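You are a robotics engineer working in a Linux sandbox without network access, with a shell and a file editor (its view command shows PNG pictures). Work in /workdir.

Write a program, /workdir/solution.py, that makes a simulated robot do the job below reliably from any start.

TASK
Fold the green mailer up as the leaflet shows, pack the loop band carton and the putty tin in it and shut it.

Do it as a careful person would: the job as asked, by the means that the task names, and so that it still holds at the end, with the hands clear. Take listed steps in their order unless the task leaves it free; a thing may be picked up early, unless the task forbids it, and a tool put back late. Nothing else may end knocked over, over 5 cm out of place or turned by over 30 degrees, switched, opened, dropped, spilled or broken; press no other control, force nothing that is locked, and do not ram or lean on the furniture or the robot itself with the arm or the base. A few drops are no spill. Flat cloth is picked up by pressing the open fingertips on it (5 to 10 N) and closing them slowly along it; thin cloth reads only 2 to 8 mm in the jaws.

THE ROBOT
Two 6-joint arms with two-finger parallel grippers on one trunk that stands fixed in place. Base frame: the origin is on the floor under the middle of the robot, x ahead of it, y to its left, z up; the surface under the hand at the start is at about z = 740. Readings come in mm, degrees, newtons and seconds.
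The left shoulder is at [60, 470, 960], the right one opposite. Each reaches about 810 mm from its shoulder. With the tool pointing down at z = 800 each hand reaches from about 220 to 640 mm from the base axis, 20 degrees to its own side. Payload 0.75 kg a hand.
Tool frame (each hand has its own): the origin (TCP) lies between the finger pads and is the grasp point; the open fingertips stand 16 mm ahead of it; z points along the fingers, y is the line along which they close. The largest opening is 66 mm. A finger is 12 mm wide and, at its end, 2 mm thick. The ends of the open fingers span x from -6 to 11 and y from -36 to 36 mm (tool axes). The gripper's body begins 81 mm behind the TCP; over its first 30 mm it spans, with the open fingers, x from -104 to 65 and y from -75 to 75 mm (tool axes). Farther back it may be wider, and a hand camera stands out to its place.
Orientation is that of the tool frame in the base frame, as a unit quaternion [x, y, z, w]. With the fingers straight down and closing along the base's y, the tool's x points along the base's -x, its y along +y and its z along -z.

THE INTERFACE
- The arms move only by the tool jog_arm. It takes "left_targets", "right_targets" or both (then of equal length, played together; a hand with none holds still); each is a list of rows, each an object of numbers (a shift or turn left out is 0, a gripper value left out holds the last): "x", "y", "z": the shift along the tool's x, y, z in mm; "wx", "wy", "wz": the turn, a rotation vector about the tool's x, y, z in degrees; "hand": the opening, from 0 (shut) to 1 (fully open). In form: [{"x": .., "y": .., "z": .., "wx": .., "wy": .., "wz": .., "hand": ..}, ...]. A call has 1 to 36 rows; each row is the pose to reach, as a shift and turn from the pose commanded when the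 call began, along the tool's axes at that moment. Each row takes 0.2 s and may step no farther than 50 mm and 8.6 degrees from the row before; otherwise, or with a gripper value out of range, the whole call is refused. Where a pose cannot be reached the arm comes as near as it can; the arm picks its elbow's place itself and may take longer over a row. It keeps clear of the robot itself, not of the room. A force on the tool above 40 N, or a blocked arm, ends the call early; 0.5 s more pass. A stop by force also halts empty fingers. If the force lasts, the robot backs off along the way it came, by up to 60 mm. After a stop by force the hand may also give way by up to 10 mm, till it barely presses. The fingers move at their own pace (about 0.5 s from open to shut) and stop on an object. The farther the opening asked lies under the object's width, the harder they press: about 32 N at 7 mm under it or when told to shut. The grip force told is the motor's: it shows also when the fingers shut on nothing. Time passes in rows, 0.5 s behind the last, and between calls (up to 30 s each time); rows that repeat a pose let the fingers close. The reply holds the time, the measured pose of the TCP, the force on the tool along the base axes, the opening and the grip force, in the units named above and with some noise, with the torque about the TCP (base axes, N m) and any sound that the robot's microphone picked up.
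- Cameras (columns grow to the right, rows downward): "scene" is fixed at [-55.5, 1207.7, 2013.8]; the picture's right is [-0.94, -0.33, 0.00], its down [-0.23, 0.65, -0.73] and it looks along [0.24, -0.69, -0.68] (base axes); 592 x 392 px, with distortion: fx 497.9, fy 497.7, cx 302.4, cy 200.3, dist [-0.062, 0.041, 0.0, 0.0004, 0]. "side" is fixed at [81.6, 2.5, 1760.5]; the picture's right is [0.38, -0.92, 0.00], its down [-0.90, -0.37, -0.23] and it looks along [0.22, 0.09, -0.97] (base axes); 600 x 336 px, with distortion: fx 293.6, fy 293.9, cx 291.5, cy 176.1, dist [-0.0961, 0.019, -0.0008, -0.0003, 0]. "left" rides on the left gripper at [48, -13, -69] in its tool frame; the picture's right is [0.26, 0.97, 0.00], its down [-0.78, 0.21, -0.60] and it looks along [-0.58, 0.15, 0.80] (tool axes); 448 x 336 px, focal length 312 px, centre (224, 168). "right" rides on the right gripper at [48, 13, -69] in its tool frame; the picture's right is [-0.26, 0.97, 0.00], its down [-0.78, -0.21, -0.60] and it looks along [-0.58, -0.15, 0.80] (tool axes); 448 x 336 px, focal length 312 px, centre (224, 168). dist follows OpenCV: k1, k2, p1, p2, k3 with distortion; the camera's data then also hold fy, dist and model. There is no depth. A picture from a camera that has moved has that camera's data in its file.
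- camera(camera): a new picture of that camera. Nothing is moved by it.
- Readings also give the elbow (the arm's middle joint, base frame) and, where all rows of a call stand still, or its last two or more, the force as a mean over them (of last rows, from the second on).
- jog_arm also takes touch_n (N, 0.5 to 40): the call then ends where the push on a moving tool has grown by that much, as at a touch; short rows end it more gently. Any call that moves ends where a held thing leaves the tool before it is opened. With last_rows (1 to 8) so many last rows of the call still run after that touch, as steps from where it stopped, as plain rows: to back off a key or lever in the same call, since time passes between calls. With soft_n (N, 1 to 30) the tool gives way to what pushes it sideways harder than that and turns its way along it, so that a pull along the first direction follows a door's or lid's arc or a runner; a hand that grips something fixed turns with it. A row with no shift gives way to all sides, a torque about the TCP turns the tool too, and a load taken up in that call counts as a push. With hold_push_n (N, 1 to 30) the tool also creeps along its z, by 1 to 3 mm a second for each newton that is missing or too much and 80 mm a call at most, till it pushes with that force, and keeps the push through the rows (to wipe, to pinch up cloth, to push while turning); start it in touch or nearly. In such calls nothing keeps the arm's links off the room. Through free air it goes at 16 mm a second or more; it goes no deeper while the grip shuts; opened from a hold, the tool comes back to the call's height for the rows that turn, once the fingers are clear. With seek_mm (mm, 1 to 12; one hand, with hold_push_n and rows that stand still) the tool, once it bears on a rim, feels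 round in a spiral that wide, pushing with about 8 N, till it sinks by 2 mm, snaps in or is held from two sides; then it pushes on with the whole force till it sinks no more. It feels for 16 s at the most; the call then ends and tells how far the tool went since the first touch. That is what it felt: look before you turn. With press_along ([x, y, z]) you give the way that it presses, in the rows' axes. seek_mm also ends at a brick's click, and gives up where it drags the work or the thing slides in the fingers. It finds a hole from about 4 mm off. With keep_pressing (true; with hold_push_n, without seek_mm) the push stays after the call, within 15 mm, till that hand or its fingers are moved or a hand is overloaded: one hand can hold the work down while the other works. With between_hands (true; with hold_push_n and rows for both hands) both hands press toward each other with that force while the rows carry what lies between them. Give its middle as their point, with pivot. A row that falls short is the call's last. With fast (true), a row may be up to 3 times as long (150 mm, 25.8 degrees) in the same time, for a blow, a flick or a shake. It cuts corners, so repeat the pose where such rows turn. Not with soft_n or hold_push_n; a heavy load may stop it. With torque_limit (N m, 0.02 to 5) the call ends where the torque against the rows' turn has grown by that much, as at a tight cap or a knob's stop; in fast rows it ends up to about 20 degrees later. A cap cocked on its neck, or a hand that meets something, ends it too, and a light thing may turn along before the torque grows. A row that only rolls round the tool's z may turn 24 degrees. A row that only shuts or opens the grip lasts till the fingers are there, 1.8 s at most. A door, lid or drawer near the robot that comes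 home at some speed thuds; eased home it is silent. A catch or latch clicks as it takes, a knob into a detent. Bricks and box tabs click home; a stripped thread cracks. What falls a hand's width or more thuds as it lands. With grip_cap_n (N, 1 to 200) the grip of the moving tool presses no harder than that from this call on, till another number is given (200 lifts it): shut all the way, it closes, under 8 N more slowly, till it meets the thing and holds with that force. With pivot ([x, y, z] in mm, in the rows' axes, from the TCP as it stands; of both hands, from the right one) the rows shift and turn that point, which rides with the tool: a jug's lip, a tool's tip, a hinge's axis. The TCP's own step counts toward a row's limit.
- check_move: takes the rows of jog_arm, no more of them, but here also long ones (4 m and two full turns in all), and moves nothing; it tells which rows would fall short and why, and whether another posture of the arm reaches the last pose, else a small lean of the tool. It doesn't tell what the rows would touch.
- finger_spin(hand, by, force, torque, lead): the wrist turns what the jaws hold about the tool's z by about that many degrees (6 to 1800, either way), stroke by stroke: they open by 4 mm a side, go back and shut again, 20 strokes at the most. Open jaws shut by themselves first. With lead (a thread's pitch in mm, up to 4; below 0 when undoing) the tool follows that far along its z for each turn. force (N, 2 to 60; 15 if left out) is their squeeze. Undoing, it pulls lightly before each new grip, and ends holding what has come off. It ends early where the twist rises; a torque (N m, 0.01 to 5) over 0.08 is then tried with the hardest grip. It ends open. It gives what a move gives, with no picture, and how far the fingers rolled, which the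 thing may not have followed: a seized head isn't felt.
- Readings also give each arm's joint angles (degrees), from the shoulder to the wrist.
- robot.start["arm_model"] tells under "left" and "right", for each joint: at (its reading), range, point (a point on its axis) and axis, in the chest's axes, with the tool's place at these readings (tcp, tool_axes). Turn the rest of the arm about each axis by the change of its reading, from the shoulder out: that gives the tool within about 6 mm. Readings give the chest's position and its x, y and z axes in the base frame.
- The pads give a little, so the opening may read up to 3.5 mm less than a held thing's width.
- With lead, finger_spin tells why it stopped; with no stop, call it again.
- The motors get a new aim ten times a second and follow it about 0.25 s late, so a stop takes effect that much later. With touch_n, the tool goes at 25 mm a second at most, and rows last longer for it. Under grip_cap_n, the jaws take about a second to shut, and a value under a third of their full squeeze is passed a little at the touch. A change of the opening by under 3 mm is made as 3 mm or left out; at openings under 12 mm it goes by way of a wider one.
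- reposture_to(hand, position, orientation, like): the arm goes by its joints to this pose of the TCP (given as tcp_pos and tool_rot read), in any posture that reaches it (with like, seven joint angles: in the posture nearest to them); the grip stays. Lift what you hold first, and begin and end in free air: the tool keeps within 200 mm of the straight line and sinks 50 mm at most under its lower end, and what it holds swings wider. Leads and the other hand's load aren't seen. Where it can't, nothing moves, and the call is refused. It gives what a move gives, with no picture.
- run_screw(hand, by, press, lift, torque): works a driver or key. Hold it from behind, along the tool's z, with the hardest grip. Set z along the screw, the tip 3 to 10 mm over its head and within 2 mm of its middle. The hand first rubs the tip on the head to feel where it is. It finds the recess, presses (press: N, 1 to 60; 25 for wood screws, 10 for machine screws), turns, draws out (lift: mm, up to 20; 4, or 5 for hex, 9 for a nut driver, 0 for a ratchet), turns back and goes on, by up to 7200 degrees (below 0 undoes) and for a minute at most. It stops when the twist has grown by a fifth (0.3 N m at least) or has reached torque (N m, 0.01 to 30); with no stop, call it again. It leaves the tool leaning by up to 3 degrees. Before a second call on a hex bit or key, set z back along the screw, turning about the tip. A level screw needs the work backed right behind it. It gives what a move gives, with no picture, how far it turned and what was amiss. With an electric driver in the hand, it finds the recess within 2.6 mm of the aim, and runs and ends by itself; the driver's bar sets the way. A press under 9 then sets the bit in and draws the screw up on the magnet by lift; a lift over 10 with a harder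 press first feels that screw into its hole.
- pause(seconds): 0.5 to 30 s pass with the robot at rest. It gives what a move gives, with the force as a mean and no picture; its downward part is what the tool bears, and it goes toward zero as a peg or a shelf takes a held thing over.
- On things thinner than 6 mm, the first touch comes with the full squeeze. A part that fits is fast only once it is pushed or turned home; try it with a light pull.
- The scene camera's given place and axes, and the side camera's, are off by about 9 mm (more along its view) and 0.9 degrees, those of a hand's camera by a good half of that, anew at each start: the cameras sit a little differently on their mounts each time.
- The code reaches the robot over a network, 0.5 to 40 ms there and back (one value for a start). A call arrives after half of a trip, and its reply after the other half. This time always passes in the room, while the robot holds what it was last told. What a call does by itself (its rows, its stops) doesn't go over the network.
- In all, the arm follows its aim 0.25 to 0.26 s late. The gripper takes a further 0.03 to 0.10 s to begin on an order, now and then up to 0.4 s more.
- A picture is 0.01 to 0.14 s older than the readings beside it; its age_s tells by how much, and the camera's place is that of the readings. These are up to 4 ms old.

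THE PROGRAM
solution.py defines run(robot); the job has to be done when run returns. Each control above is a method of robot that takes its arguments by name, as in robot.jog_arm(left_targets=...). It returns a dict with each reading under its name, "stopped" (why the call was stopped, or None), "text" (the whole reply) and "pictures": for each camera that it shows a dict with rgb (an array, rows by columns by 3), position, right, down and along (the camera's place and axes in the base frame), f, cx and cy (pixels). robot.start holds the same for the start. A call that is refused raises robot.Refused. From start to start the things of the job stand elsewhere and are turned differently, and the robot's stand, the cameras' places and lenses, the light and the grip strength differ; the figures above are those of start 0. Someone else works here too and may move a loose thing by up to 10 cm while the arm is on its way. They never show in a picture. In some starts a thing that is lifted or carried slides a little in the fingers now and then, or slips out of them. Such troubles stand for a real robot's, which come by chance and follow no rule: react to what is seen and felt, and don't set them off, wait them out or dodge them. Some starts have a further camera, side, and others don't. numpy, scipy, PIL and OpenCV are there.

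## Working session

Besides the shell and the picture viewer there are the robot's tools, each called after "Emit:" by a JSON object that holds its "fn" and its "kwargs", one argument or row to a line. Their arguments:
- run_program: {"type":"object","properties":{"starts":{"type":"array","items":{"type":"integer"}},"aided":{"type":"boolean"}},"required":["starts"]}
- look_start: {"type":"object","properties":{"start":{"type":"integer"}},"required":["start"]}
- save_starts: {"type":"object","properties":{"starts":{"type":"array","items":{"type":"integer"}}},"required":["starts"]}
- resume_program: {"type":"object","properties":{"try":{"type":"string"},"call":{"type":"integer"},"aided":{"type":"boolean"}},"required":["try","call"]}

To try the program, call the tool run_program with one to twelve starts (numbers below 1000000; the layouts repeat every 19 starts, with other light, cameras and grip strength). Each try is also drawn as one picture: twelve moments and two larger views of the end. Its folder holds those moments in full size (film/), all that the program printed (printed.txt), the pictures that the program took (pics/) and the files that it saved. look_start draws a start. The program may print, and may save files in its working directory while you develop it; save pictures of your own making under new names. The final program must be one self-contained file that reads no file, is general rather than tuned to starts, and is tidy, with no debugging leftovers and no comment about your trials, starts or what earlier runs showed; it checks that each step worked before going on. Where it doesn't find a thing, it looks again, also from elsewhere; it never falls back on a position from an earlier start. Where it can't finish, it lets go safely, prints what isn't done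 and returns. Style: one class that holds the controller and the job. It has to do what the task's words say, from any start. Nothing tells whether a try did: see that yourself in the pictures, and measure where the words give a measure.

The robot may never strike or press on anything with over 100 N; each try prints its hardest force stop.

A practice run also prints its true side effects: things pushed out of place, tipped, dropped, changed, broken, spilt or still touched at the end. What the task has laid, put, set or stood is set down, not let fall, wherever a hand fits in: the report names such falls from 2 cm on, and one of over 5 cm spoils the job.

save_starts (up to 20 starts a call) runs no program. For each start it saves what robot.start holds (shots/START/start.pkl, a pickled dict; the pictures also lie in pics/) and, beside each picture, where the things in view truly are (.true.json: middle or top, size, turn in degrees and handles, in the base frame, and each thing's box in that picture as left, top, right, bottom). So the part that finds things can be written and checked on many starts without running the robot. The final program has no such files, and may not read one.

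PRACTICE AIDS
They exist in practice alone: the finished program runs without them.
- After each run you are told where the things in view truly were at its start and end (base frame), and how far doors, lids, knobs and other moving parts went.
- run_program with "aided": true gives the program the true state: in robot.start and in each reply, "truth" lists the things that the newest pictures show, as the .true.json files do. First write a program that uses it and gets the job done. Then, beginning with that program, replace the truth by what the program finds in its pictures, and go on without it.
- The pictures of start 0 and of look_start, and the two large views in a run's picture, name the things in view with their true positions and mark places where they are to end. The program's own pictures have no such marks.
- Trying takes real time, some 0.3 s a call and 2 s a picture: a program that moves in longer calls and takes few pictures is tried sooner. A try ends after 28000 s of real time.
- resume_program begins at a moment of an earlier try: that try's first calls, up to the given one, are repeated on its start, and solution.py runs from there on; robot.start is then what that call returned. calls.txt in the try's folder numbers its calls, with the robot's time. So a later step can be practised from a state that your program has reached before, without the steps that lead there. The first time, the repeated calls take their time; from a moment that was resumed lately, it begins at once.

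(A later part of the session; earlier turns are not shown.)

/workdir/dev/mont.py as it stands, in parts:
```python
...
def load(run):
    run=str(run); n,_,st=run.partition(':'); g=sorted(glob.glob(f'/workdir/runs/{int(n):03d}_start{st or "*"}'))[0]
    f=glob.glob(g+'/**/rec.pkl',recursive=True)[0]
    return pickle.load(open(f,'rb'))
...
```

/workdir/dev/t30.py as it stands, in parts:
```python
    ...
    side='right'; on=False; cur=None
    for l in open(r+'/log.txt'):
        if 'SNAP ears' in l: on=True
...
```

```bash
cd /workdir && sed -n '/^def grid_search/,/^def turns/p' src/a_head.py; cat dev/fake.py; cat dev/audit.py; sed -n '/def view_pose/,/def find_blank/p' src/c_calib.py | head -70
```

```text
def grid_search(score, start, spans):
    """The parameters, within spans of start, that score highest; score takes rows of them and a slack in pixels."""
    x, spans = np.array(start, float), np.array(spans, float)
    for count, slack in ((8, 6.0), (3, 4.0), (3, 2.5), (3, 2.0)):
        steps = [np.linspace(-span, span, 2 * count + 1 if span else 1) for span in spans]
        tries = x + np.stack(np.meshgrid(*steps), -1).reshape(-1, len(x))
        scores = score(tries, slack)
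        x, spans = tries[scores.argmax()], spans * 1.3 / count
    return x, scores.max()


def placed(points, frames, origins):
    """A thing's points for each of these poses."""
    return origins[:, None] + points @ frames.transpose(0, 2, 1)


def fit_tin(picture, patch, poses, start, spans):
    """The pose at which the tin's picture holds a red patch and touches it from the most sides, and that share."""
    far = patch[(patch @ COMPASS.T).argmax(0)]
    whole = ((far >= 2) & (far <= np.subtract(picture['rgb'].shape[1::-1], 3))).all(1)
    reach = (far * COMPASS).sum(1)[whole] + 0.3

    def score(x, slack):
        pixels = project(picture, *picture['camera'], placed(TIN.corners, *poses(x)))
        over = (reach - (pixels @ COMPASS[whole].T).max(1)) / slack
        return (1 - np.where(over > 0, over ** 2, np.minimum(over ** 2, 1))).sum(1) / len(COMPASS)

    return grid_search(score, start, spans)


def fit_carton(picture, patch, poses, start, spans):
    """The pose at which the print on the carton's top, yellow with a dark stripe, fits best near a patch, and how well."""
    light = cv2.GaussianBlur(picture['rgb'][..., 1].astype(np.float32), (0, 0), 0.7)
    level = np.percentile(light[patch[:, 1], patch[:, 0]], 70)
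    yellow = np.clip(tint(picture['rgb'], CARTON) - 0.5, 0, 1) * np.clip(light / level, 0, 1)
    dark = np.clip(3.5 - 5 * light / level, 0, 1) * np.clip(1 - 3 * yellow, 0, 1) * np.clip(1 - 2 * picture['green'], 0, 1)
    u, v = PRINT_SPOTS[:, 0], PRINT_SPOTS[:, 1]
    on_top, striped = (np.abs(u) < 50) & (np.abs(v) < 25), v > 25 - STRIPE
    weights = np.where(on_top & ~striped, 1.0, -0.5), np.where(striped, np.where(on_top, 1.0, -0.5), 0.0)
    fits = []
    for way in (1, -1):
        def score(x, slack):
            pixels = project(picture, *picture['camera'], placed(PRINT_SPOTS * [way, way, 1], *poses(x)))
            return sum(sample(cv2.GaussianBlur(np.float32(image * picture['usable']), (0, 0), slack / 3), pixels) @ weight
                       for image, weight in zip((yellow, dark), weights)) / on_top.sum()

        fits.append(grid_search(score, start, spans))
    return max(fits, key=lambda fit: fit[1])


def turns(axis, degrees):
# smoke test of solution.py on a kinematic stand-in (world follows the controller's belief): python3 dev/fake.py START
import sys,os,pickle,glob,json,time
os.makedirs('/tmp/fake',exist_ok=True); os.chdir('/tmp/fake')
G={}; exec(compile(open('/workdir/solution.py').read(),'solution.py','exec'),G); globals().update({k:v for k,v in G.items() if not k.startswith('__')})
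_pry=MailerPacker.pry; MailerPacker.pry=lambda s,*a:_pry(s,*a) or True
K=int(sys.argv[1]); Item.__hash__=lambda s:hash(s.name)
class Fake:
    class Refused(Exception): pass
    def __init__(s):
        s.start=pickle.load(open(f'/workdir/shots/{K}/start.pkl','rb')); s.r={k:v for k,v in s.start.items() if k!='pictures'}; s.n=0; s.t=0; s.pics=0
        T={}
        for f in glob.glob(f'/workdir/shots/{K}/pics/*.true.json'):
            j=json.load(open(f))
            for x in (j['things'] if isinstance(j,dict) else j): T.setdefault(x['name'],x)
        m=T['green mailer']; s.box=np.array([*m['centre'][:2],m['yaw']+90.]); s.items={i:np.array([*T[i.name]['centre'][:2],740,T[i.name]['yaw']],float) for i in(CARTON,TIN)}
        s.cmd={h:(np.array(s.r[h+'_tcp_pos'],float),Rotation.from_quat(s.r[h+'_tool_rot']).as_matrix()) for h in HANDS}; s.held={}; s.mount={}
        for h in HANDS:
            c,A=camera_pose(s.start['pictures'][h]); p,R=s.cmd[h]; s.mount[h]=R.T@(c-p),R.T@A
    def me(s):
        f=sys._getframe()
        while not isinstance(f.f_locals.get('self'),MailerPacker): f=f.f_back
        return f.f_locals['self']
    def reply(s,text='',pics={}):
        s.n+=1; me=s.me()
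        for h in HANDS:
            p,R=s.cmd[h]; q=inverse(h,p,R); a=me.aim[h]
            w=me.loads(h,q,(0,0,0))[0]; p,R=forward(h,q-np.radians(JOINT_BIAS+JOINT_SAG*w))[:2]
            s.r[h+'_tcp_pos']=p.tolist(); s.r[h+'_tool_rot']=Rotation.from_matrix(R).as_quat().tolist()
            if h in s.held:
                i,d,dy=s.held[h]; s.items[i]=np.append(p+R@d,np.degrees(np.arctan2(R[1,1],R[0,1]))+dy)
        return dict(s.r,text=text,stopped=None,pictures=pics,t=s.t)
    def jog_arm(s,left_targets=None,right_targets=None,**k):
        for h,rows in zip(HANDS,(left_targets,right_targets)):
            if not rows: continue
            assert len(rows)<=36; a=np.zeros(6)
            for r in rows:
                b=np.array([r[c] for c in('x','y','z','wx','wy','wz')])
                assert np.linalg.norm(b[:3]-a[:3])<50 and np.linalg.norm(rotvec(turn(a[3:]).T@turn(b[3:])))<8.6,('row too long',b-a); a=b
            p,R=s.cmd[h]; p,R=s.cmd[h]=p+R@a[:3],R@turn(a[3:]); g=r['hand']*66; s.r[h+'_finger_force']=30.*(g<1); n=len(rows)
            if h in s.held and g>s.held[h][0].width: i=s.held.pop(h)[0]; s.items[i][2]=743 if abs(s.items[i][1])<120 else 740
            for i,x in s.items.items():
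                if g<i.width and np.linalg.norm(x[:3]-p)<40 and h not in s.held: s.held[h]=i,R.T@(x[:3]-p),x[3]-np.degrees(np.arctan2(R[1,1],R[0,1]))
            if h in s.held: g=s.held[h][0].width-1; s.r[h+'_finger_force']=20.
            s.r[h+'_gripper_width']=max(g,1.5)
        s.t+=0.2*n+0.5
        return s.reply('click, click')
    def reposture_to(s,hand,position,orientation): s.cmd[hand]=np.array(position),Rotation.from_quat(orientation).as_matrix(); return s.reply()
    def pause(s,seconds): s.t+=seconds; return s.reply()
    def camera(s,camera):
        pic=dict(s.start['pictures'][camera]); me=s.me(); s.pics+=1
        if camera in HANDS:
            p,R=np.array(s.r[camera+'_tcp_pos']),Rotation.from_quat(s.r[camera+'_tool_rot']).as_matrix(); c,A=s.mount[camera]; cam=p+R@c,R@A
            if me.box is not None and len(me.sightings)>10 and 'right' in me.clear_view: s.box=me.box.copy()
            im=np.full((336,448,3),(200,195,195),np.uint8); B=about_z(-np.radians(s.box[2]))
            uv=np.stack(np.meshgrid(np.arange(448),np.arange(336)),-1).reshape(-1,2)
            dep,gr=cast(shaped(me.angles),B@(cam[0]-[*s.box[:2],740]),rays_of(pic,B@cam[1],uv))
            im[np.isfinite(dep).reshape(336,448)]=(170,130,80); im[gr.reshape(336,448)]=(45,105,60)
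            for i,x in s.items.items():
                P=me.corners(i,x)
                if ((P-cam[0])@cam[1][:,2]).min()>5: cv2.fillConvexPoly(im,cv2.convexHull(np.int32(project(pic,*cam,P)*8)),(200,160,30) if i is CARTON else (200,60,50),shift=3)
                if i is CARTON and ((P-cam[0])@cam[1][:,2]).min()>5: cv2.fillConvexPoly(im,cv2.convexHull(np.int32(project(pic,*cam,x[:3]+np.array([(u,v,19) for u in(-50,50) for v in(8,25)])@turn(x[3]*Z).T)*8)),(50,50,60),shift=3)
            g=s.r[camera+'_gripper_width']
            for sg in(1,-1):
                P=np.array([(-1.05,33,16),(8.91,33,16),(8.91,34.67,16),(14.49,45.26,-10),(-9.67,35.24,-10),(-15,38,-35),(18,52,-35)])+[0,g/2-33,0]
                cv2.fillConvexPoly(im,cv2.convexHull(np.int32(project(pic,c,A,P*[1,sg,1])*8)),(50,50,50),shift=3)
            pic['rgb']=cv2.GaussianBlur(im,(0,0),0.7)
        return s.reply(pics={camera:pic})
t=time.time(); f=Fake(); G['run'](f); print('calls',f.n,'pics',f.pics,'sim s',round(f.t),'cpu',round(time.time()-t))
if os.path.exists('log.txt'): print(''.join(l[:170]+'\n' for l in open('log.txt').read().split('\n')[-int(sys.argv[2]) if len(sys.argv)>2 else 0:] if 'heard' not in l and 'click, click' not in l))
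# appended to the dev build: prints calls in which the hands come near each other
import inspect as _i
from scipy.spatial import cKDTree as _T
_play=Dev.play
def _aplay(s,plan):
    fr=[f.function for f in _i.stack()[1:] if f.function not in('move','swing','withdraw','press','hold','let_up','<module>','<lambda>')][:2]
    aim=dict(s.aim); best=(99,); n=len(next(iter(plan.values()))); arm=999
    for k in range(n):
        for h,rows in plan.items(): aim[h]=rows[k][0]
        if np.linalg.norm(aim['left'].p-aim['right'].p)>450: continue
        best=min(best,(*hand_gap(aim['left'],aim['right']),k+1,n))
        for h in HANDS:
            q=s.joints_for(h,aim[h])
            if q is not None:
                pts=forward(h,q)[3]; arm=min(arm,_T(np.linspace(pts[2],pts[3],30)).query(np.vstack([P for _,P in hand_points(aim[OTHER[h]])]))[0].min())
    if best[0]<25 or arm<70: print('NEAR',s.n,fr[::-1],'/'.join(plan),fmt(best),'arm %.0f'%arm)
    return _play(s,plan)
Dev.play=_aplay
    def view_pose(self, hand, spot, distance, tilt, heading, roll):
        """The hand's pose from which its camera sees the spot in the middle of the picture."""
        outward = np.arctan2(*(spot - shoulder(hand))[1::-1]) + np.radians(SIDE[hand] * heading)
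        R = about_z(outward) @ turn(-tilt * Y) @ turn(SIDE[hand] * roll * Z) @ tool_axes(-Z, -X)
        place, axes = self.mount[hand]
        return Pose(spot - distance * R @ axes[:, 2] + R @ (TIP - place), R, OPENING)

    def park_pose(self, hand):
        return Pose(np.array([340.0, 400.0 * SIDE[hand], 980.0]), tool_axes(-Z, -X), OPENING)

    def park(self):
        self.swing(**{hand: self.park_pose(hand) for hand in HANDS})

    def survey(self):
        """Finds the blank and, by looking at it from many sides, the errors of arms and cameras."""
        for hand in HANDS:
            self.anchor(hand)
        for attempt in range(4):
            self.errors, self.sightings, self.clear_view = {hand: np.zeros(18) for hand in HANDS}, [], {}
            self.aim = {hand: self.pose(hand) for hand in HANDS}
            views = []
            for hand in HANDS if attempt else ():
                self.travel(hand, self.view_pose(hand, np.array([360.0, 60 * SIDE[hand], TABLE]), 420, 0, 0, 0))
                picture = self.look(hand)
                views.append((picture, picture['camera']))
            self.park()
            for name in set(self.robot.start['pictures']) - set(HANDS):
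                picture = self.robot.camera(camera=name)['pictures'][name]
                views.append((picture, camera_pose(picture)))
            self.box, score = self.find_blank(views)
            self.note('blank', self.box, score)
            if score > 0.4 and all(self.calibrate(hand) for hand in HANDS):
                return
        raise Failed('the flat mailer was not found')

    def calibrate(self, hand):
        """Looks at the blank from many sides with one hand; tells whether all pictures agree."""
        pictures = []
        for u, v, distance, *angles in SURVEY_VIEWS:
            for step in (0, 25, 50, 75):
                spot = self.at(u, SIDE[hand] * v, 0) + step * SIDE[hand] * Y
                pose = self.view_pose(hand, np.append(max(spot[0], 290), spot[1:]), distance, *angles)
                pose.p[:] += max(0, 25 - self.room(pose)) * (X + Z) + max(0, TABLE + 60 - pose.p[2]) * Z
                if self.joints_for(hand, pose) is not None:
                    self.swing(**{hand: pose})
                    pictures.append(self.look(hand))
                    break
        self.swing(**{hand: self.park_pose(hand)})
        if len(pictures) < 5 or not self.trace_fingers(hand, pictures):
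            return False
        traced, miss = [], np.inf
        for k in list(range(len(pictures))) * 2:
            sighting = k not in traced and self.trace_outline(pictures[k], (45, 30, 20, 12, 8, 5, 3, 3))
            if sighting:
                self.sightings.append(sighting)
                traced.append(k)
                miss = self.adjust()
        self.note('traced', len(traced), len(pictures), miss)
        return len(traced) >= max(5, len(pictures) - 2) and miss < 0.7
```

```bash
cd /workdir && grep -H " slid " runs/0[6-8]*/log.txt | sed 's/runs\///; s/\/log.txt//' | awk '{print $1,$3,$4}' | column -c 200; grep -H "carried False" runs/*/log.txt | cut -c1-140; echo; python3 - <<'EOF'
import glob,re
# peeks that disagreed with the first look
for f in sorted(glob.glob('/workdir/runs/0[5-8]*/log.txt')):
    for l in open(f):
        m=re.match(r'(\d+) peek (\S+) (\S+) grip (\S+)',l)
        if m:
            if m[2]=='None': print(f[14:26],l[:120].strip()); continue
            a=list(map(float,m[2].split(','))); b=list(map(float,m[4].split(',')))
            if abs(a[0]-b[0])+abs(a[1]-b[1])>12 or float(m[3])<0.5: print(f[14:26],l[:130].strip())
        m=re.match(r'(\d+) gripped (\S+) (\S+)',l)
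        if m and (float(m[3])<8 or not(46<float(m[2])<56)): print(f[14:26],l.strip())
EOF
```

```text
runs/066_start5/log.txt:76 carried False 2.65,-3.77,26.74 T 445,-220,749 y29 t0
runs/081_start326/log.txt:84 carried False -343.64,-6.26,27.41 T 236,-267,749 y-144 t0
runs/081_start326/log.txt:362 carried False -4.17,-238.66,31.95 T 524,-258,749 y122 t0

056_start2/l 53 peek 380.20,322.35,740.00,-63.00 0.38 grip 399.33,330.19,740.00,117.72 22 600.00,300.00,740.00,0.00 T 395,333,749 y117 t0
056_start2/l 60 peek 380.12,322.48,740.00,-63.00 0.33 grip 398.53,330.24,740.00,117.72 22 600.00,300.00,740.00,0.00 T 395,333,749 y117 t0
056_start2/l 67 peek 396.08,330.34,740.00,-63.00 0.40 grip 398.84,330.54,740.00,117.72 22 600.00,300.00,740.00,0.00 T 395,333,749 y117 t0
056_start2/l 92 gripped 49.90 0.00
057_start3/l 49 peek 478.63,316.93,740.00,-73.88 0.77 grip 496.80,322.34,740.00,108.24 22 290.00,362.00,740.00,180.00 T 475,318,749 y-75 t0
057_start3/l 63 peek 479.77,317.09,740.00,-73.88 0.77 grip 498.44,322.70,740.00,101.90 22 290.00,362.00,740.00,180.00 T 476,317,749 y-75 t0
057_start7/l 51 peek 320.78,350.52,740.00,-25.26 1.00 grip 312.41,334.04,740.00,157.50 22 290.00,420.00,740.00,180.00 T 318,348,749 y154 t0
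057_start7/l 58 peek 321.25,350.47,740.00,-25.26 1.00 grip 313.43,334.79,740.00,155.39 22 290.00,420.00,740.00,180.00 T 318,348,749 y154 t0
064_start7/l 74 gripped 49.90 0.00
065_start1/l 320 gripped 49.90 0.00
065_start3/l 50 gripped 43.90 0.10
066_start10/ 319 gripped 49.60 0.10
066_start18/ 54 gripped 44.00 0.20
067_start3/l 50 gripped 43.90 0.10
067_start7/l 74 gripped 49.90 0.00
068_start39/ 312 gripped 50.20 0.10
068_start50/ 72 gripped 49.60 0.00
068_start53/ 301 gripped 50.20 0.10
081_start325 326 gripped 50.40 0.00
081_start326 50 gripped 44.10 0.10bash: column: command not found
```

```bash
cd /workdir && grep -H " slid " runs/0[6-8]*/log.txt | sed 's/runs\///; s/\/log.txt:[0-9]*//; s/_start/:/' | awk '{printf "%s %s %s | ", $1,$3,$4; if(NR%3==0)print ""}'; echo; for r in 064_start7 065_start1 065_start3 066_start10 066_start18 068_start39 068_start50 068_start53 081_start325 081_start326 080_start304; do echo "== $r"; grep -B1 -A3 -E "gripped [0-9.]+ 0\.|met something" runs/$r/log.txt | sed 's/  */ /g' | cut -c1-140 | head -6; done
```

```text
064:14 0.38,0.00,0.89,0.04 0.54 | 064:3 -3.51,0.00,-1.32,-9.52 0.57 | 064:7 0.00,0.00,1.46,0.25 0.50 | 
064:7 -2.59,0.00,1.30,1.90 0.60 | 065:0 2.00,0.00,-0.30,-0.00 0.54 | 065:0 0.54,0.00,0.43,-0.65 0.52 | 
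065:1 0.21,0.00,-0.89,2.52 0.58 | 065:11 -3.62,0.00,-2.11,-7.75 0.55 | 065:11 -14.60,0.00,-5.92,-14.11 0.60 | 
065:12 -11.62,0.00,-6.68,-13.02 0.61 | 065:3 -4.59,0.00,-4.75,-8.43 0.62 | 065:5 0.38,0.00,-1.41,-0.93 0.55 | 
065:7 1.13,0.00,1.67,0.25 0.56 | 065:9 -9.90,0.00,-7.49,-14.11 0.62 | 065:9 0.49,0.00,-0.94,-2.15 0.44 | 
066:10 -1.35,0.00,2.68,-1.96 0.56 | 066:10 -0.16,0.00,2.03,-0.85 0.54 | 066:12 -12.00,0.00,-7.19,-13.02 0.61 | 
066:12 -11.35,0.00,-8.05,-8.03 0.62 | 066:13 -5.62,0.00,-6.67,9.12 0.50 | 066:16 -18.98,0.00,-7.94,-13.83 0.77 | 
066:18 1.62,0.00,0.57,0.29 0.59 | 066:2 -0.38,0.00,1.06,-1.79 0.52 | 066:2 -3.84,0.00,1.11,-8.27 0.46 | 
066:5 0.00,0.00,-0.46,-0.20 0.54 | 066:6 -18.98,0.00,-6.65,-14.11 0.72 | 066:8 -0.49,0.00,0.99,1.01 0.60 | 
067:13 -2.87,0.00,-2.41,3.16 0.48 | 067:13 -2.00,0.00,-3.00,-2.72 0.52 | 067:14 -18.60,0.00,-7.06,-14.79 0.69 | 
067:17 -2.38,0.00,-0.87,-3.98 0.55 | 067:17 -1.13,0.00,1.70,-3.57 0.58 | 067:18 1.03,0.00,-0.51,2.96 0.59 | 
067:18 -17.73,0.00,-7.51,-13.99 0.73 | 067:20 -0.65,0.00,1.51,-7.33 0.57 | 067:21 1.84,0.00,0.78,-2.27 0.55 | 
067:21 -18.44,0.00,-7.33,-13.95 0.71 | 067:3 3.03,0.00,2.22,-2.39 0.56 | 067:3 -0.38,0.00,2.00,-1.79 0.61 | 
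067:4 -16.48,0.00,-10.11,-13.95 0.66 | 067:5 1.67,0.00,-1.73,-0.73 0.55 | 067:5 0.00,0.00,-2.49,2.35 0.58 | 
067:7 1.62,0.00,0.70,-0.37 0.56 | 067:7 1.13,0.00,0.94,-0.45 0.57 | 067:8 -0.38,0.00,-0.33,-1.26 0.62 | 
067:8 -1.24,0.00,-0.43,-1.91 0.56 | 068:38 -1.40,0.00,0.65,-1.02 0.57 | 068:38 -1.67,0.00,-0.51,-4.31 0.52 | 
068:39 0.70,0.00,-1.27,1.38 0.59 | 068:40 0.97,0.00,1.11,-2.15 0.56 | 068:40 -0.16,0.00,3.19,-7.05 0.49 | 
068:44 -19.68,0.00,-7.57,-15.16 0.58 | 068:45 1.79,0.00,2.16,-1.10 0.55 | 068:45 0.00,0.00,0.62,-0.25 0.58 | 
068:47 -2.97,0.00,-3.27,-9.69 0.59 | 068:47 -7.08,0.00,-6.13,-12.74 0.42 | 068:48 2.87,0.00,1.25,-0.20 0.57 | 
068:48 1.08,0.00,0.56,-1.34 0.60 | 068:49 -0.70,0.00,-1.62,-8.92 0.55 | 068:49 -1.40,0.00,0.89,-10.82 0.53 | 
068:50 -10.21,0.00,-9.24,-12.86 0.68 | 068:50 -11.35,0.00,-8.32,-9.81 0.66 | 068:51 -13.40,0.00,-10.03,-5.83 0.61 | 
068:51 -18.32,0.00,-9.70,-13.42 0.76 | 068:53 -17.19,0.00,-8.81,-15.16 0.72 | 068:54 -15.73,0.00,-10.11,-14.79 0.68 | 
072:235 1.84,0.00,-0.73,1.74 0.57 | 080:300 -13.78,0.00,-9.67,-14.11 0.58 | 080:301 -14.70,0.00,-7.63,-14.27 0.61 | 
080:302 0.49,0.00,1.03,-0.49 0.52 | 080:302 -1.84,0.00,2.62,-8.91 0.48 | 080:303 1.30,0.00,-0.43,1.58 0.53 | 
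080:303 2.00,0.00,0.35,-4.38 0.47 | 080:304 0.38,0.00,0.16,-1.50 0.48 | 080:304 1.62,0.00,2.54,-3.29 0.51 | 
080:305 -0.87,0.00,0.08,-0.90 0.62 | 080:306 0.49,0.00,1.25,0.12 0.58 | 080:307 -4.87,0.00,-3.49,-9.57 0.58 | 
080:307 -4.00,0.00,-2.06,-8.63 0.56 | 080:308 -3.62,0.00,-2.27,-8.15 0.58 | 080:309 0.00,0.00,-0.00,-1.78 0.54 | 
080:309 -1.84,0.00,3.37,-8.79 0.54 | 080:310 -14.44,0.00,-9.06,-15.16 0.68 | 080:311 0.16,0.00,3.87,-13.18 0.47 | 
080:311 -0.64,0.00,2.57,-4.34 0.51 | 081:320 -13.19,0.00,-9.94,-13.01 0.67 | 081:321 0.87,0.00,-0.65,1.99 0.54 | 
081:321 0.32,0.00,2.65,-2.84 0.58 | 081:322 0.00,0.00,0.62,-0.00 0.55 | 081:322 -2.00,0.00,2.35,-8.72 0.51 | 
081:323 -1.19,0.00,0.16,0.04 0.54 | 081:323 0.97,0.00,1.65,-2.15 0.48 | 081:324 -3.24,0.00,0.79,-6.86 0.54 | 
081:325 0.87,0.00,-0.84,0.37 0.55 | 081:325 0.49,0.00,0.79,-1.14 0.58 | 081:326 -5.84,0.00,-1.38,-7.22 0.59 | 
081:326 -1.62,0.00,2.00,-8.10 0.52 | 081:327 -16.76,0.00,-9.54,-13.14 0.68 | 081:328 1.13,0.00,0.32,0.86 0.55 | 
081:328 1.30,0.00,0.43,1.01 0.47 | 081:329 -0.38,0.00,1.54,-1.79 0.57 | 081:330 0.65,0.00,1.11,-4.26 0.51 | 
081:330 -2.38,0.00,1.41,-10.42 0.52 | 081:331 -2.38,0.00,0.81,-3.41 0.57 | 081:331 -0.70,0.00,1.14,-4.14 0.55 | 

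== 064_start7
71 peek 358.83,-252.19,740.00,0.00 0.92 grip 358.83,-252.77,740.00,60.00 22 588.00,-258.00,740.00,90.00 T 349,-255,749 y149 t0
74 gripped 49.90 0.00
79 look putty tin 320.28,-310.05,740.00,0.00 0.80 T 310,-312,749 y149 t0
81 peek 319.90,-309.43,740.00,0.00 0.58 grip 320.28,-310.05,740.00,60.00 10 588.00,-258.00,740.00,60.00 T 310,-312,749 y149 t0
84 gripped 54.10 19.60
== 065_start1
317 peek 588.78,-259.17,740.00,0.00 0.64 grip 589.07,-259.13,740.00,330.00 10 389.57,-36.57,743.00,-0.63 T 588,-259,749 y132 t0
320 gripped 49.90 0.00
325 look putty tin 536.97,-219.89,740.00,0.00 0.82 T 536,-220,749 y133 t0
327 peek 535.85,-220.10,740.00,0.00 0.63 grip 536.97,-219.89,740.00,0.00 10 389.57,-36.57,743.00,-0.63 T 536,-220,749 y133 t0
330 gripped 53.80 22.10
--
== 065_start3
47 peek 478.56,317.84,740.00,105.54 0.81 grip 478.35,317.06,740.00,105.21 16 290.00,362.00,740.00,180.00 T 475,318,749 y-75 t0
50 gripped 43.90 0.10
55 look loop band carton 550.30,321.50,740.00,-71.18 0.80 T 546,321,749 y-71 t0
57 peek 550.06,321.49,740.00,108.85 0.54 grip 550.30,321.50,740.00,108.82 10 290.00,362.00,740.00,180.00 T 546,321,749 y-71 t0
60 gripped 48.10 24.50
--
== 066_start10
316 peek 604.49,-269.65,740.00,0.00 0.60 grip 605.29,-269.52,740.00,330.00 10 390.69,-34.14,743.00,0.07 T 603,-268,749 y78 t0
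319 gripped 49.60 0.10
324 look putty tin 589.82,-198.91,740.00,0.00 0.88 T 588,-198,749 y81 t0
326 peek 588.78,-199.10,740.00,0.00 0.59 grip 589.82,-198.91,740.00,0.00 10 390.69,-34.14,743.00,0.07 T 588,-198,749 y81 t0
329 gripped 53.80 19.10
== 066_start18
51 peek 342.66,343.38,740.00,-80.86 0.93 grip 342.08,343.51,740.00,99.14 16 260.00,345.00,740.00,180.00 T 348,343,749 y99 t0
54 gripped 44.00 0.20
59 look loop band carton 409.70,270.92,740.00,96.99 0.51 T 415,270,749 y97 t0
61 look loop band carton 410.05,270.71,740.00,97.64 0.84 T 415,270,749 y97 t0
63 peek 410.08,270.92,740.00,97.64 0.94 grip 410.05,270.71,740.00,97.64 16 260.00,345.00,740.00,180.00 T 415,270,749 y97 t0
--
== 068_start39
309 peek 588.85,-259.89,740.00,0.00 0.53 grip 591.32,-257.41,740.00,330.00 10 397.70,-38.24,743.00,-0.45 T 588,-259,749 y132 t0
312 gripped 50.20 0.10
317 look putty tin 578.38,-195.89,740.00,0.00 0.42 T 574,-198,749 y132 t0
319 look putty tin 578.21,-196.68,740.00,0.00 0.39 T 574,-198,749 y132 t0
319 detour right 0.00,-60.00,0.00 19.78 17.38
== 068_start50
69 peek 366.27,-323.28,740.00,0.00 0.65 grip 368.71,-322.47,740.00,60.00 10 588.00,-258.00,740.00,60.00 T 368,-322,749 y-139 t0
72 gripped 49.60 0.00
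77 look putty tin 428.64,-353.17,740.00,0.00 0.71 T 429,-352,749 y-140 t0
79 peek 427.64,-353.35,740.00,0.00 0.68 grip 428.64,-353.17,740.00,0.00 10 588.00,-258.00,740.00,0.00 T 429,-352,749 y-140 t0
82 gripped 54.10 15.40
== 068_start53
298 peek 589.50,-257.01,740.00,0.00 0.82 grip 589.58,-257.61,740.00,330.00 10 398.60,-41.99,743.00,-1.38 T 591,-259,749 y-109 t0
301 gripped 50.20 0.10
306 look putty tin 528.45,-237.17,740.00,0.00 0.88 T 530,-238,749 y-109 t0
308 peek 527.93,-236.29,740.00,0.00 0.85 grip 528.45,-237.17,740.00,330.00 10 398.60,-41.99,743.00,-1.38 T 530,-238,749 y-109 t0
311 gripped 54.00 13.00
== 081_start325
323 peek 588.31,-258.32,740.00,0.00 0.89 grip 589.99,-258.83,740.00,0.00 10 390.86,-40.42,743.00,-1.30 T 589,-257,749 y-72 t0
326 gripped 50.40 0.00
331 look putty tin 517.88,-276.61,740.00,0.00 0.95 T 517,-275,749 y-73 t0
333 peek 516.22,-276.40,740.00,0.00 0.89 grip 517.88,-276.61,740.00,330.00 10 390.86,-40.42,743.00,-1.30 T 517,-275,749 y-73 t0
336 gripped 53.80 16.50
== 081_start326
47 peek 479.09,317.79,740.00,-74.79 0.92 grip 478.96,316.89,740.00,105.21 16 290.00,362.00,740.00,180.00 T 475,318,749 y-75 t0
50 gripped 44.10 0.10
55 look loop band carton 552.25,317.78,740.00,-77.83 0.74 T 548,318,749 y-78 t0
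57 peek 552.53,318.47,740.00,-78.75 0.84 grip 552.25,317.78,740.00,102.17 0 290.00,362.00,740.00,180.00 T 548,318,749 y-78 t0
60 gripped 48.60 15.30
== 080_start304
70 aside r 44,-325,4 e 5.2,6.5,15.7 F -4,-2,1 g66 stopped in row 6 (right hand): the force on the tool passed its limit at 44 N (the reading
70 TROUBLE a hand met something on its way @348,68,741 y-17 t0
77 look putty tin 350.55,-291.82,740.00,0.00 0.82 T 343,-290,749 y155 t0
79 clutter {(588, np.float64(-258.0)): np.float64(0.0)}
81 look putty tin 349.81,-291.88,740.00,0.00 0.63 T 343,-290,749 y155 t0
```

```bash
cd /workdir && cat > dev/t31.py <<'EOF'
# carton in the hand: true tilt and place relative to the hand during carries
import sys,glob,pickle,re,numpy as np
from scipy.spatial.transform import Rotation
for n in sys.argv[1:]:
  for r in sorted(glob.glob(f'/workdir/runs/{int(n):03d}_start*')):
    rec=pickle.load(open(r+'/rec.pkl','rb')); out=[]; on=False
    for x in rec:
        rp=x['reply']; w,f=rp.get('left_gripper_width'),rp.get('left_finger_force')
        if w is None or not(45<w<52 and f>5): 
            if on: print(r[14:],' '.join(out)); out=[]
            on=False; continue
        t=[y for y in rp.get('truth',[]) if y['name']=='loop band carton']
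        if not on: out.append(f"{x['tag']} F{f:.0f} |")
        on=True
        if t and x['kind']!='cam':
            R=Rotation.from_quat(rp['left_tool_rot']).as_matrix(); d=R.T@(np.array(t[0]['centre'])-rp['left_tcp_pos'])
            out.append(f"z{t[0]['centre'][2]-740:.0f}:t{t[0].get('tilt',0):.0f}({d[0]:.0f},{d[2]:.0f})")
EOF
python3 dev/t31.py 80 81
```

```text
080_start300 packed F21 | z9:t0(20,14) z37:t0(20,13) z39:t3(19,15) z43:t4(20,15) z92:t4(21,15) z90:t4(20,15)
080_start300 packed F22 | z15:t3(20,15)
080_start301 packed F31 | z9:t0(18,15) z38:t0(19,15) z42:t0(18,15) z45:t0(19,11) z93:t0(20,12) z93:t1(20,12)
080_start301 packed F31 | z13:t0(17,12)
080_start302 aside F27 | z10:t0(19,12) z37:t0(20,13) z37:t0(20,14)
080_start302 aside F26 | z10:t0(21,14)
080_start302 packed F26 | z10:t0(18,13) z37:t0(18,13) z40:t0(18,13) z44:t0(18,14) z90:t1(18,16) z89:t1(17,17)
080_start302 packed F26 | z13:t0(18,16)
080_start303 aside F12 | z9:t0(28,18) z36:t0(27,18) z37:t0(22,12)
080_start303 aside F12 | z10:t0(22,12)
080_start303 packed F13 | z9:t0(21,12) z37:t1(22,12) z42:t0(22,12) z45:t1(18,18) z95:t1(19,18) z96:t1(21,19)
080_start303 packed F12 | z18:t2(22,18)
080_start304 aside F13 | z9:t0(19,17) z37:t0(19,17) z37:t0(20,17)
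080_start304 aside F13 | z10:t0(20,17)
080_start304 packed F13 | z9:t0(20,15) z38:t0(21,14) z41:t0(20,15) z44:t1(18,12) z92:t1(18,12) z93:t0(17,12)
080_start304 packed F14 | z13:t0(17,12)
080_start305 packed F31 | z9:t0(20,14) z37:t0(20,14) z41:t0(20,13) z45:t0(19,14) z93:t1(19,13) z93:t0(19,14)
080_start305 packed F31 | z13:t0(20,14)
080_start306 aside F14 | z10:t0(21,15) z39:t0(20,15) z40:t0(20,13)
080_start306 aside F13 | z12:t0(20,14)
080_start307 aside F17 | z10:t0(17,17) z36:t1(17,18) z36:t1(18,17)
080_start307 aside F17 | z9:t0(18,17)
080_start307 packed F17 | z9:t0(20,14) z38:t0(20,14) z41:t0(20,14) z45:t0(20,12) z92:t0(18,13) z93:t0(18,13)
080_start307 packed F17 | z15:t0(19,13)
080_start308 packed F27 | z9:t0(20,12) z38:t0(20,12) z42:t1(20,11) z45:t0(20,13) z45:t0(20,14) z94:t1(20,13) z93:t0(21,12)
080_start308 packed F27 | z13:t1(21,12)
080_start309 aside F20 | z9:t0(20,14) z36:t0(20,14) z37:t0(20,14)
080_start309 aside F20 | z10:t0(20,13)
080_start309 packed F20 | z9:t0(19,11) z37:t0(20,11) z43:t0(19,12) z48:t0(19,13) z94:t0(19,14) z93:t0(21,14)
080_start309 packed F20 | z14:t0(21,14)
080_start310 packed F30 | z10:t0(19,13) z38:t0(20,14) z42:t0(19,14) z45:t0(18,13) z93:t0(17,14) z93:t0(16,15)
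080_start310 packed F29 | z14:t0(18,14)
080_start311 aside F22 | z9:t0(20,16) z36:t0(20,16) z37:t0(21,16)
080_start311 aside F22 | z10:t0(21,15)
080_start311 packed F22 | z10:t0(18,13) z37:t0(18,14) z40:t0(18,14) z44:t0(18,12) z92:t1(17,12) z92:t1(17,12)
080_start311 packed F22 | z13:t0(17,11)
081_start320 packed F30 | z9:t0(20,16) z37:t0(19,17) z41:t0(19,16) z45:t0(20,12) z92:t1(21,13) z93:t0(20,12)
081_start320 packed F31 | z13:t0(19,12)
081_start321 aside F19 | z9:t0(19,14) z38:t0(19,13) z37:t0(19,14)
081_start321 aside F19 | z10:t1(19,15)
081_start321 packed F19 | z10:t0(19,12) z37:t0(19,12) z44:t1(19,12) z45:t0(19,14) z95:t1(18,14) z94:t1(18,15)
081_start321 packed F19 | z14:t0(19,15)
081_start322 aside F30 | z9:t0(27,16) z38:t0(27,16) z38:t0(21,11)
081_start322 aside F30 | z10:t0(21,10)
081_start322 packed F30 | z10:t0(21,10) z38:t0(21,10) z42:t0(21,10) z45:t0(18,15) z93:t0(18,16) z94:t0(20,16)
081_start322 packed F30 | z13:t0(21,16)
081_start323 aside F31 | z10:t0(18,16) z36:t0(17,17) z38:t0(19,17)
081_start323 aside F31 | z10:t0(18,16)
081_start323 packed F31 | z10:t0(20,14) z37:t1(20,14) z42:t0(20,14) z45:t0(18,12) z92:t0(17,13) z94:t0(17,12)
081_start323 packed F31 | z13:t0(17,12)
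081_start324 packed F20 | z9:t0(19,13) z37:t0(20,13) z41:t0(19,14) z45:t0(19,13) z93:t0(19,14) z94:t0(19,14)
081_start324 packed F20 | z13:t0(19,14)
081_start325 aside F25 | z9:t0(21,17) z37:t0(21,17) z36:t0(20,16)
081_start325 aside F25 | z10:t0(20,15)
081_start325 packed F26 | z9:t0(20,13) z37:t0(20,12) z42:t0(20,12) z46:t0(19,13) z93:t0(19,15) z94:t0(19,14)
081_start325 packed F26 | z15:t0(20,15)
081_start326 aside F15 | z9:t0(17,12) z36:t1(17,10) z37:t0(18,10)
081_start326 aside F16 | z9:t0(18,11)
081_start326 packed F16 | z9:t0(20,14) z37:t0(20,13) z42:t0(20,13) z45:t0(19,11) z92:t1(18,12) z93:t0(17,12)
081_start326 packed F16 | z13:t0(18,13)
081_start327 packed F18 | z9:t0(19,12) z37:t0(20,12) z42:t0(21,11) z45:t2(20,14) z45:t2(20,14) z92:t2(20,13) z91:t7(19,16)
081_start327 packed F19 | z15:t3(19,14)
081_start328 aside F31 | z10:t0(20,12) z37:t0(21,13) z37:t0(21,14)
081_start328 aside F31 | z10:t0(20,13)
081_start328 packed F31 | z10:t0(20,11) z38:t0(20,11) z41:t0(20,12) z46:t0(20,13) z94:t1(20,14) z94:t1(21,14)
081_start328 packed F30 | z14:t0(22,14)
081_start329 packed F19 | z10:t0(19,12) z38:t0(18,12) z42:t0(19,12) z45:t0(17,12) z93:t1(16,13) z94:t1(17,13)
081_start329 packed F19 | z14:t0(16,13)
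081_start330 aside F24 | z9:t0(20,16) z36:t0(19,16) z35:t0(20,16)
081_start330 aside F24 | z9:t0(20,16)
081_start330 packed F24 | z9:t0(20,14) z36:t0(20,14) z42:t0(20,13) z45:t0(20,12) z93:t0(19,12) z93:t0(19,12)
081_start330 packed F24 | z14:t0(19,12)
081_start331 aside F31 | z10:t0(22,10) z36:t0(21,10) z38:t0(20,9)
081_start331 aside F31 | z11:t0(20,9)
081_start331 packed F31 | z9:t0(21,10) z38:t0(21,9) z42:t0(20,10) z44:t0(21,16) z92:t0(21,15) z93:t0(23,16)
081_start331 packed F31 | z13:t0(24,15)
```

```bash
cd /workdir && sed -n '/def look(/,/def view_pose/p' src/c_calib.py; cat > dev/t32.py <<'EOF'
# gathers in-hand carton pictures from aided runs
import sys,glob,pickle,re,numpy as np
out=[]
for r in sorted(glob.glob('/workdir/runs/0[6-8]*_start*')):
    try: L=open(r+'/log.txt').read().split('\n')
    except: continue
    S=[l.split() for l in L if ' slid ' in l]
    if not S: continue
    rec={x['n']:x for x in pickle.load(open(r+'/rec.pkl','rb'))}
    snaps=sorted(glob.glob(r+'/snap_*.pkl'))
    if not snaps: continue
    st=pickle.load(open(snaps[0],'rb'))
    for s in S:
        x=rec.get(int(s[0]))
        if x is None or x['kind']!='cam': print('miss',r,s); continue
        pic=x['reply']['pictures'][x['cam']]
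        out.append(dict(run=r[14:],n=int(s[0]),old=s[2:],reply={k:v for k,v in x['reply'].items() if k!='pictures'},state=x['state'],pic=pic,cam=x['cam'],errors=x['errors'],box=x['box'],mount=st['mount'],clear_view=st['clear_view'],tag=x['tag']))
pickle.dump(out,open('/tmp/held.pkl','wb')); print(len(out))
EOF
python3 dev/t32.py
```

```text
    def look(self, hand):
        picture = self.robot.camera(camera=hand)['pictures'][hand]
        green = greenness(picture['rgb'])
        level = max(0.15, np.median(green[green > 0.1])) if (green > 0.1).any() else 0.3
        q, usable = self.joints(hand), np.float32(self.clear_view.get(hand, 1))
        votes = (np.where(green > 0.4 * level, 1, -1) * usable)[1::3, 1::3]
        return dict(picture, hand=hand, q=q, camera=self.true_camera(hand, q), green=green / level,
                    chroma=chroma(picture['rgb']), usable=usable, votes=votes)

    def find_blank(self, views):
        """Place and heading of the flat blank from (picture, camera) pairs, and how well it fits."""
        cell = 4.0
        xs, ys = np.arange(-150, 800, cell), np.arange(-700, 700, cell)
        grid = np.stack([*np.meshgrid(xs, ys), np.full((len(ys), len(xs)), TABLE + CARD)], -1)
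        votes = np.zeros(grid.shape[:2], np.float32)
        for picture, camera in views:
            green, light = greenness(picture['rgb']), picture['rgb'].mean(-1)
            card = green > 0.1
            level = np.median(light[card]) if card.sum() > 200 else 80.0
            vote = card.astype(np.float32) - (~card & (light > 1.15 * level))
            votes += sample(vote, project(picture, *camera, grid)) * ((grid - camera[0]) @ camera[1][:, 2] > 50)
        votes, best = np.clip(votes, -1, 1), (0.0, None)
        for heading in np.arange(-60, 61, 2.0):
            shape = np.zeros((171, 171), np.uint8)
            corners = OUTLINE @ about_z(np.radians(heading))[:2, :2].T / cell + 85
            cv2.fillPoly(shape, [np.int32(np.round(corners * 8))], 1, shift=3)
            template = 2.0 * shape - cv2.dilate(shape, np.ones((11, 11), np.uint8))
            score = cv2.matchTemplate(votes, template.astype(np.float32), cv2.TM_CCORR) / np.abs(template).sum()
            row, column = np.unravel_index(score.argmax(), score.shape)
            if score.max() > best[0]:
                best = score.max(), np.array([xs[column + 85], ys[row + 85], heading])
        return best[1], best[0]

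    def trace_outline(self, picture, ranges):
        """Fits a hand camera's pose to the flat blank's outline; gives the edge points found."""
        points, ways = (np.column_stack([a, np.zeros(len(a))]) for a in edge_points(OUTLINE, 3.0))
        points, outward = points + CARD * Z, np.cross(Z, ways)
        usable = self.clear_view[picture['hand']].astype(np.float32)
        place, axes = self.true_camera(picture['hand'], picture['q'])
        unhidden = past_stand(place, self.at(0, 0, 0) + self.way(*points.T).T)
        place, axes = self.local(place), about_z(-np.radians(self.box[2])) @ axes
        pivot, x = place - 100 * axes[:, 2], np.zeros(6)

        def camera(x):
            R = turn(x[3:] / 3.5)
            return pivot + R @ (place - pivot) + x[:3], R @ axes

        for reach in ranges:
            pixels, normals = edge_normals(picture, camera(x), points, ways, outward)
            shifts = np.arange(-reach - 2, reach + 2.1, 0.5)
            line = pixels[:, None] + shifts[:, None] * normals[:, None]
            g, free = sample(picture['green'], line), sample(usable, line) > 0.99
            falls = ((g[:, 4:-5] >= 0.5) & (g[:, 5:-4] < 0.5) & (g[:, :-9] > 0.6) & (g[:, 9:] < 0.35)
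                     & free[:, :-9] & free[:, 9:])
            shift = shifts[4:-5][np.where(falls, np.abs(shifts[4:-5]), np.inf).argmin(1)] + 0.25
            ahead = unhidden & ((points - camera(x)[0]) @ camera(x)[1][:, 2] > 30)
            found = falls.any(1) & ahead
            if reach <= 5:
                fine, height = half_level(picture['chroma'], pixels + shift[:, None] * normals, normals)
                shift, found = shift + fine, found & (height > 8)
            if found.sum() < 30:
                return None
            seen, edges, normals = points[found], (pixels + shift[:, None] * normals)[found], normals[found]
            fit = least_squares(
                lambda x: np.append(((project(picture, *camera(x), seen) - edges) * normals).sum(1), x * reach / 150),
                x, loss='cauchy', f_scale=max(0.5, reach / 4))
            x = fit.x
        good = np.flatnonzero(np.abs(fit.fun[:-6]) < 1)
        in_view = (sample(usable, pixels) > 0.99) & ahead
        if len(good) < max(40, 0.6 * in_view.sum()):
            return None
        good = good[np.linspace(0, len(good) - 1, 40).astype(int)]
        return dict(picture, points=seen[good], edges=edges[good], normals=normals[good])

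    def trace_fingers(self, hand, pictures):
        """Finds the open fingers' outlines, and with them where the camera sits on the hand."""
        backdrop = cv2.GaussianBlur(np.max([p['chroma'] for p in pictures], 0), (0, 0), 0.6)
        dark = np.max([p['rgb'].mean(-1) for p in pictures], 0)
        fingers = (backdrop < 0.35 * np.percentile(backdrop, 70)) & (dark < 0.75 * np.percentile(dark, 90))
        self.clear_view[hand] = ~ndimage.binary_dilation(ndimage.binary_opening(fingers, iterations=2), iterations=4)
        t = np.linspace(0.2, 0.8, 6)[:, None]
        lines = np.vstack([FINGER_LINES, FINGER_LINES * [1, -1, 1]])
        points = np.vstack([a + t * (b - a) for a, b in lines])
        ways = np.repeat([unit(b - a) for a, b in lines], len(t), 0)
        inward = np.repeat([X, -Z, -X] * 2, len(t), 0)
        place, axes = self.mount[hand]
        picture = pictures[0]
        pixels, normals = edge_normals(picture, (place, axes), points, ways, inward)
        shifts = np.stack(np.meshgrid(*[np.arange(-15, 15.1, 1.0)] * 3), -1).reshape(-1, 1, 3)
        tries = project(picture, place, axes, points - shifts)
        soft = cv2.GaussianBlur(backdrop, (0, 0), 2.0)
        x = shifts[(sample(soft, tries - 3 * normals) - sample(soft, tries + 3 * normals)).sum(1).argmax(), 0]
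        for _ in range(4):
            pixels, normals = edge_normals(picture, (place + x, axes), points, ways, inward)
            shift, height = half_level(backdrop, pixels, normals)
            found = height > 8
            edges = pixels + np.clip(shift, -3, 3)[:, None] * normals
            fit = least_squares(lambda x: ((project(picture, place + x, axes, points) - edges) * normals).sum(1)[found],
                                x, loss='soft_l1')
            x = fit.x
        if found.mean() < 0.7 or np.median(np.abs(fit.fun)) > 2:
            return False
        self.errors[hand][12:15] = x
        self.sightings.append(dict(picture, q=None, points=points[found], edges=edges[found], normals=normals[found]))
        return True

    def adjust(self):
        """Fits both arms' errors and the blank's place to all sightings."""
        spread = np.tile([3, 2, 2, 3, 3, 3, 3, 3, 3, 0.5, 0.5, 0.5, 6, 6, 6, 0.3, 0.3, 0.3], 2)

        def misses(x):
            errors, heading = dict(zip(HANDS, x[:36].reshape(2, 18))), about_z(np.radians(x[38]))
            parts = [0.6 * x[:36] / spread]
            for s in self.sightings:
                e, points = errors[s['hand']], s['points']
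                if s['q'] is None:
                    place, axes = self.mount[s['hand']]
                    camera = place + e[12:15], turn(e[15:18]) @ axes
                else:
                    camera, points = self.true_camera(s['hand'], s['q'], e), points @ heading.T + [*x[36:38], TABLE]
                parts.append(((project(s, *camera, points) - s['edges']) * s['normals']).sum(1) * 0.5)
            return np.concatenate(parts)

        fit = least_squares(misses, np.concatenate([self.errors['left'], self.errors['right'], self.box]), method='lm')
        self.errors, self.box = dict(zip(HANDS, fit.x[:36].reshape(2, 18))), fit.x[36:]
        for hand in HANDS:
            self.aim[hand] = self.pose(hand)._replace(gap=self.aim[hand].gap)
        return 2 * np.sqrt(np.mean(fit.fun[36:] ** 2))

    def view_pose(self, hand, spot, distance, tilt, heading, roll):
105
```

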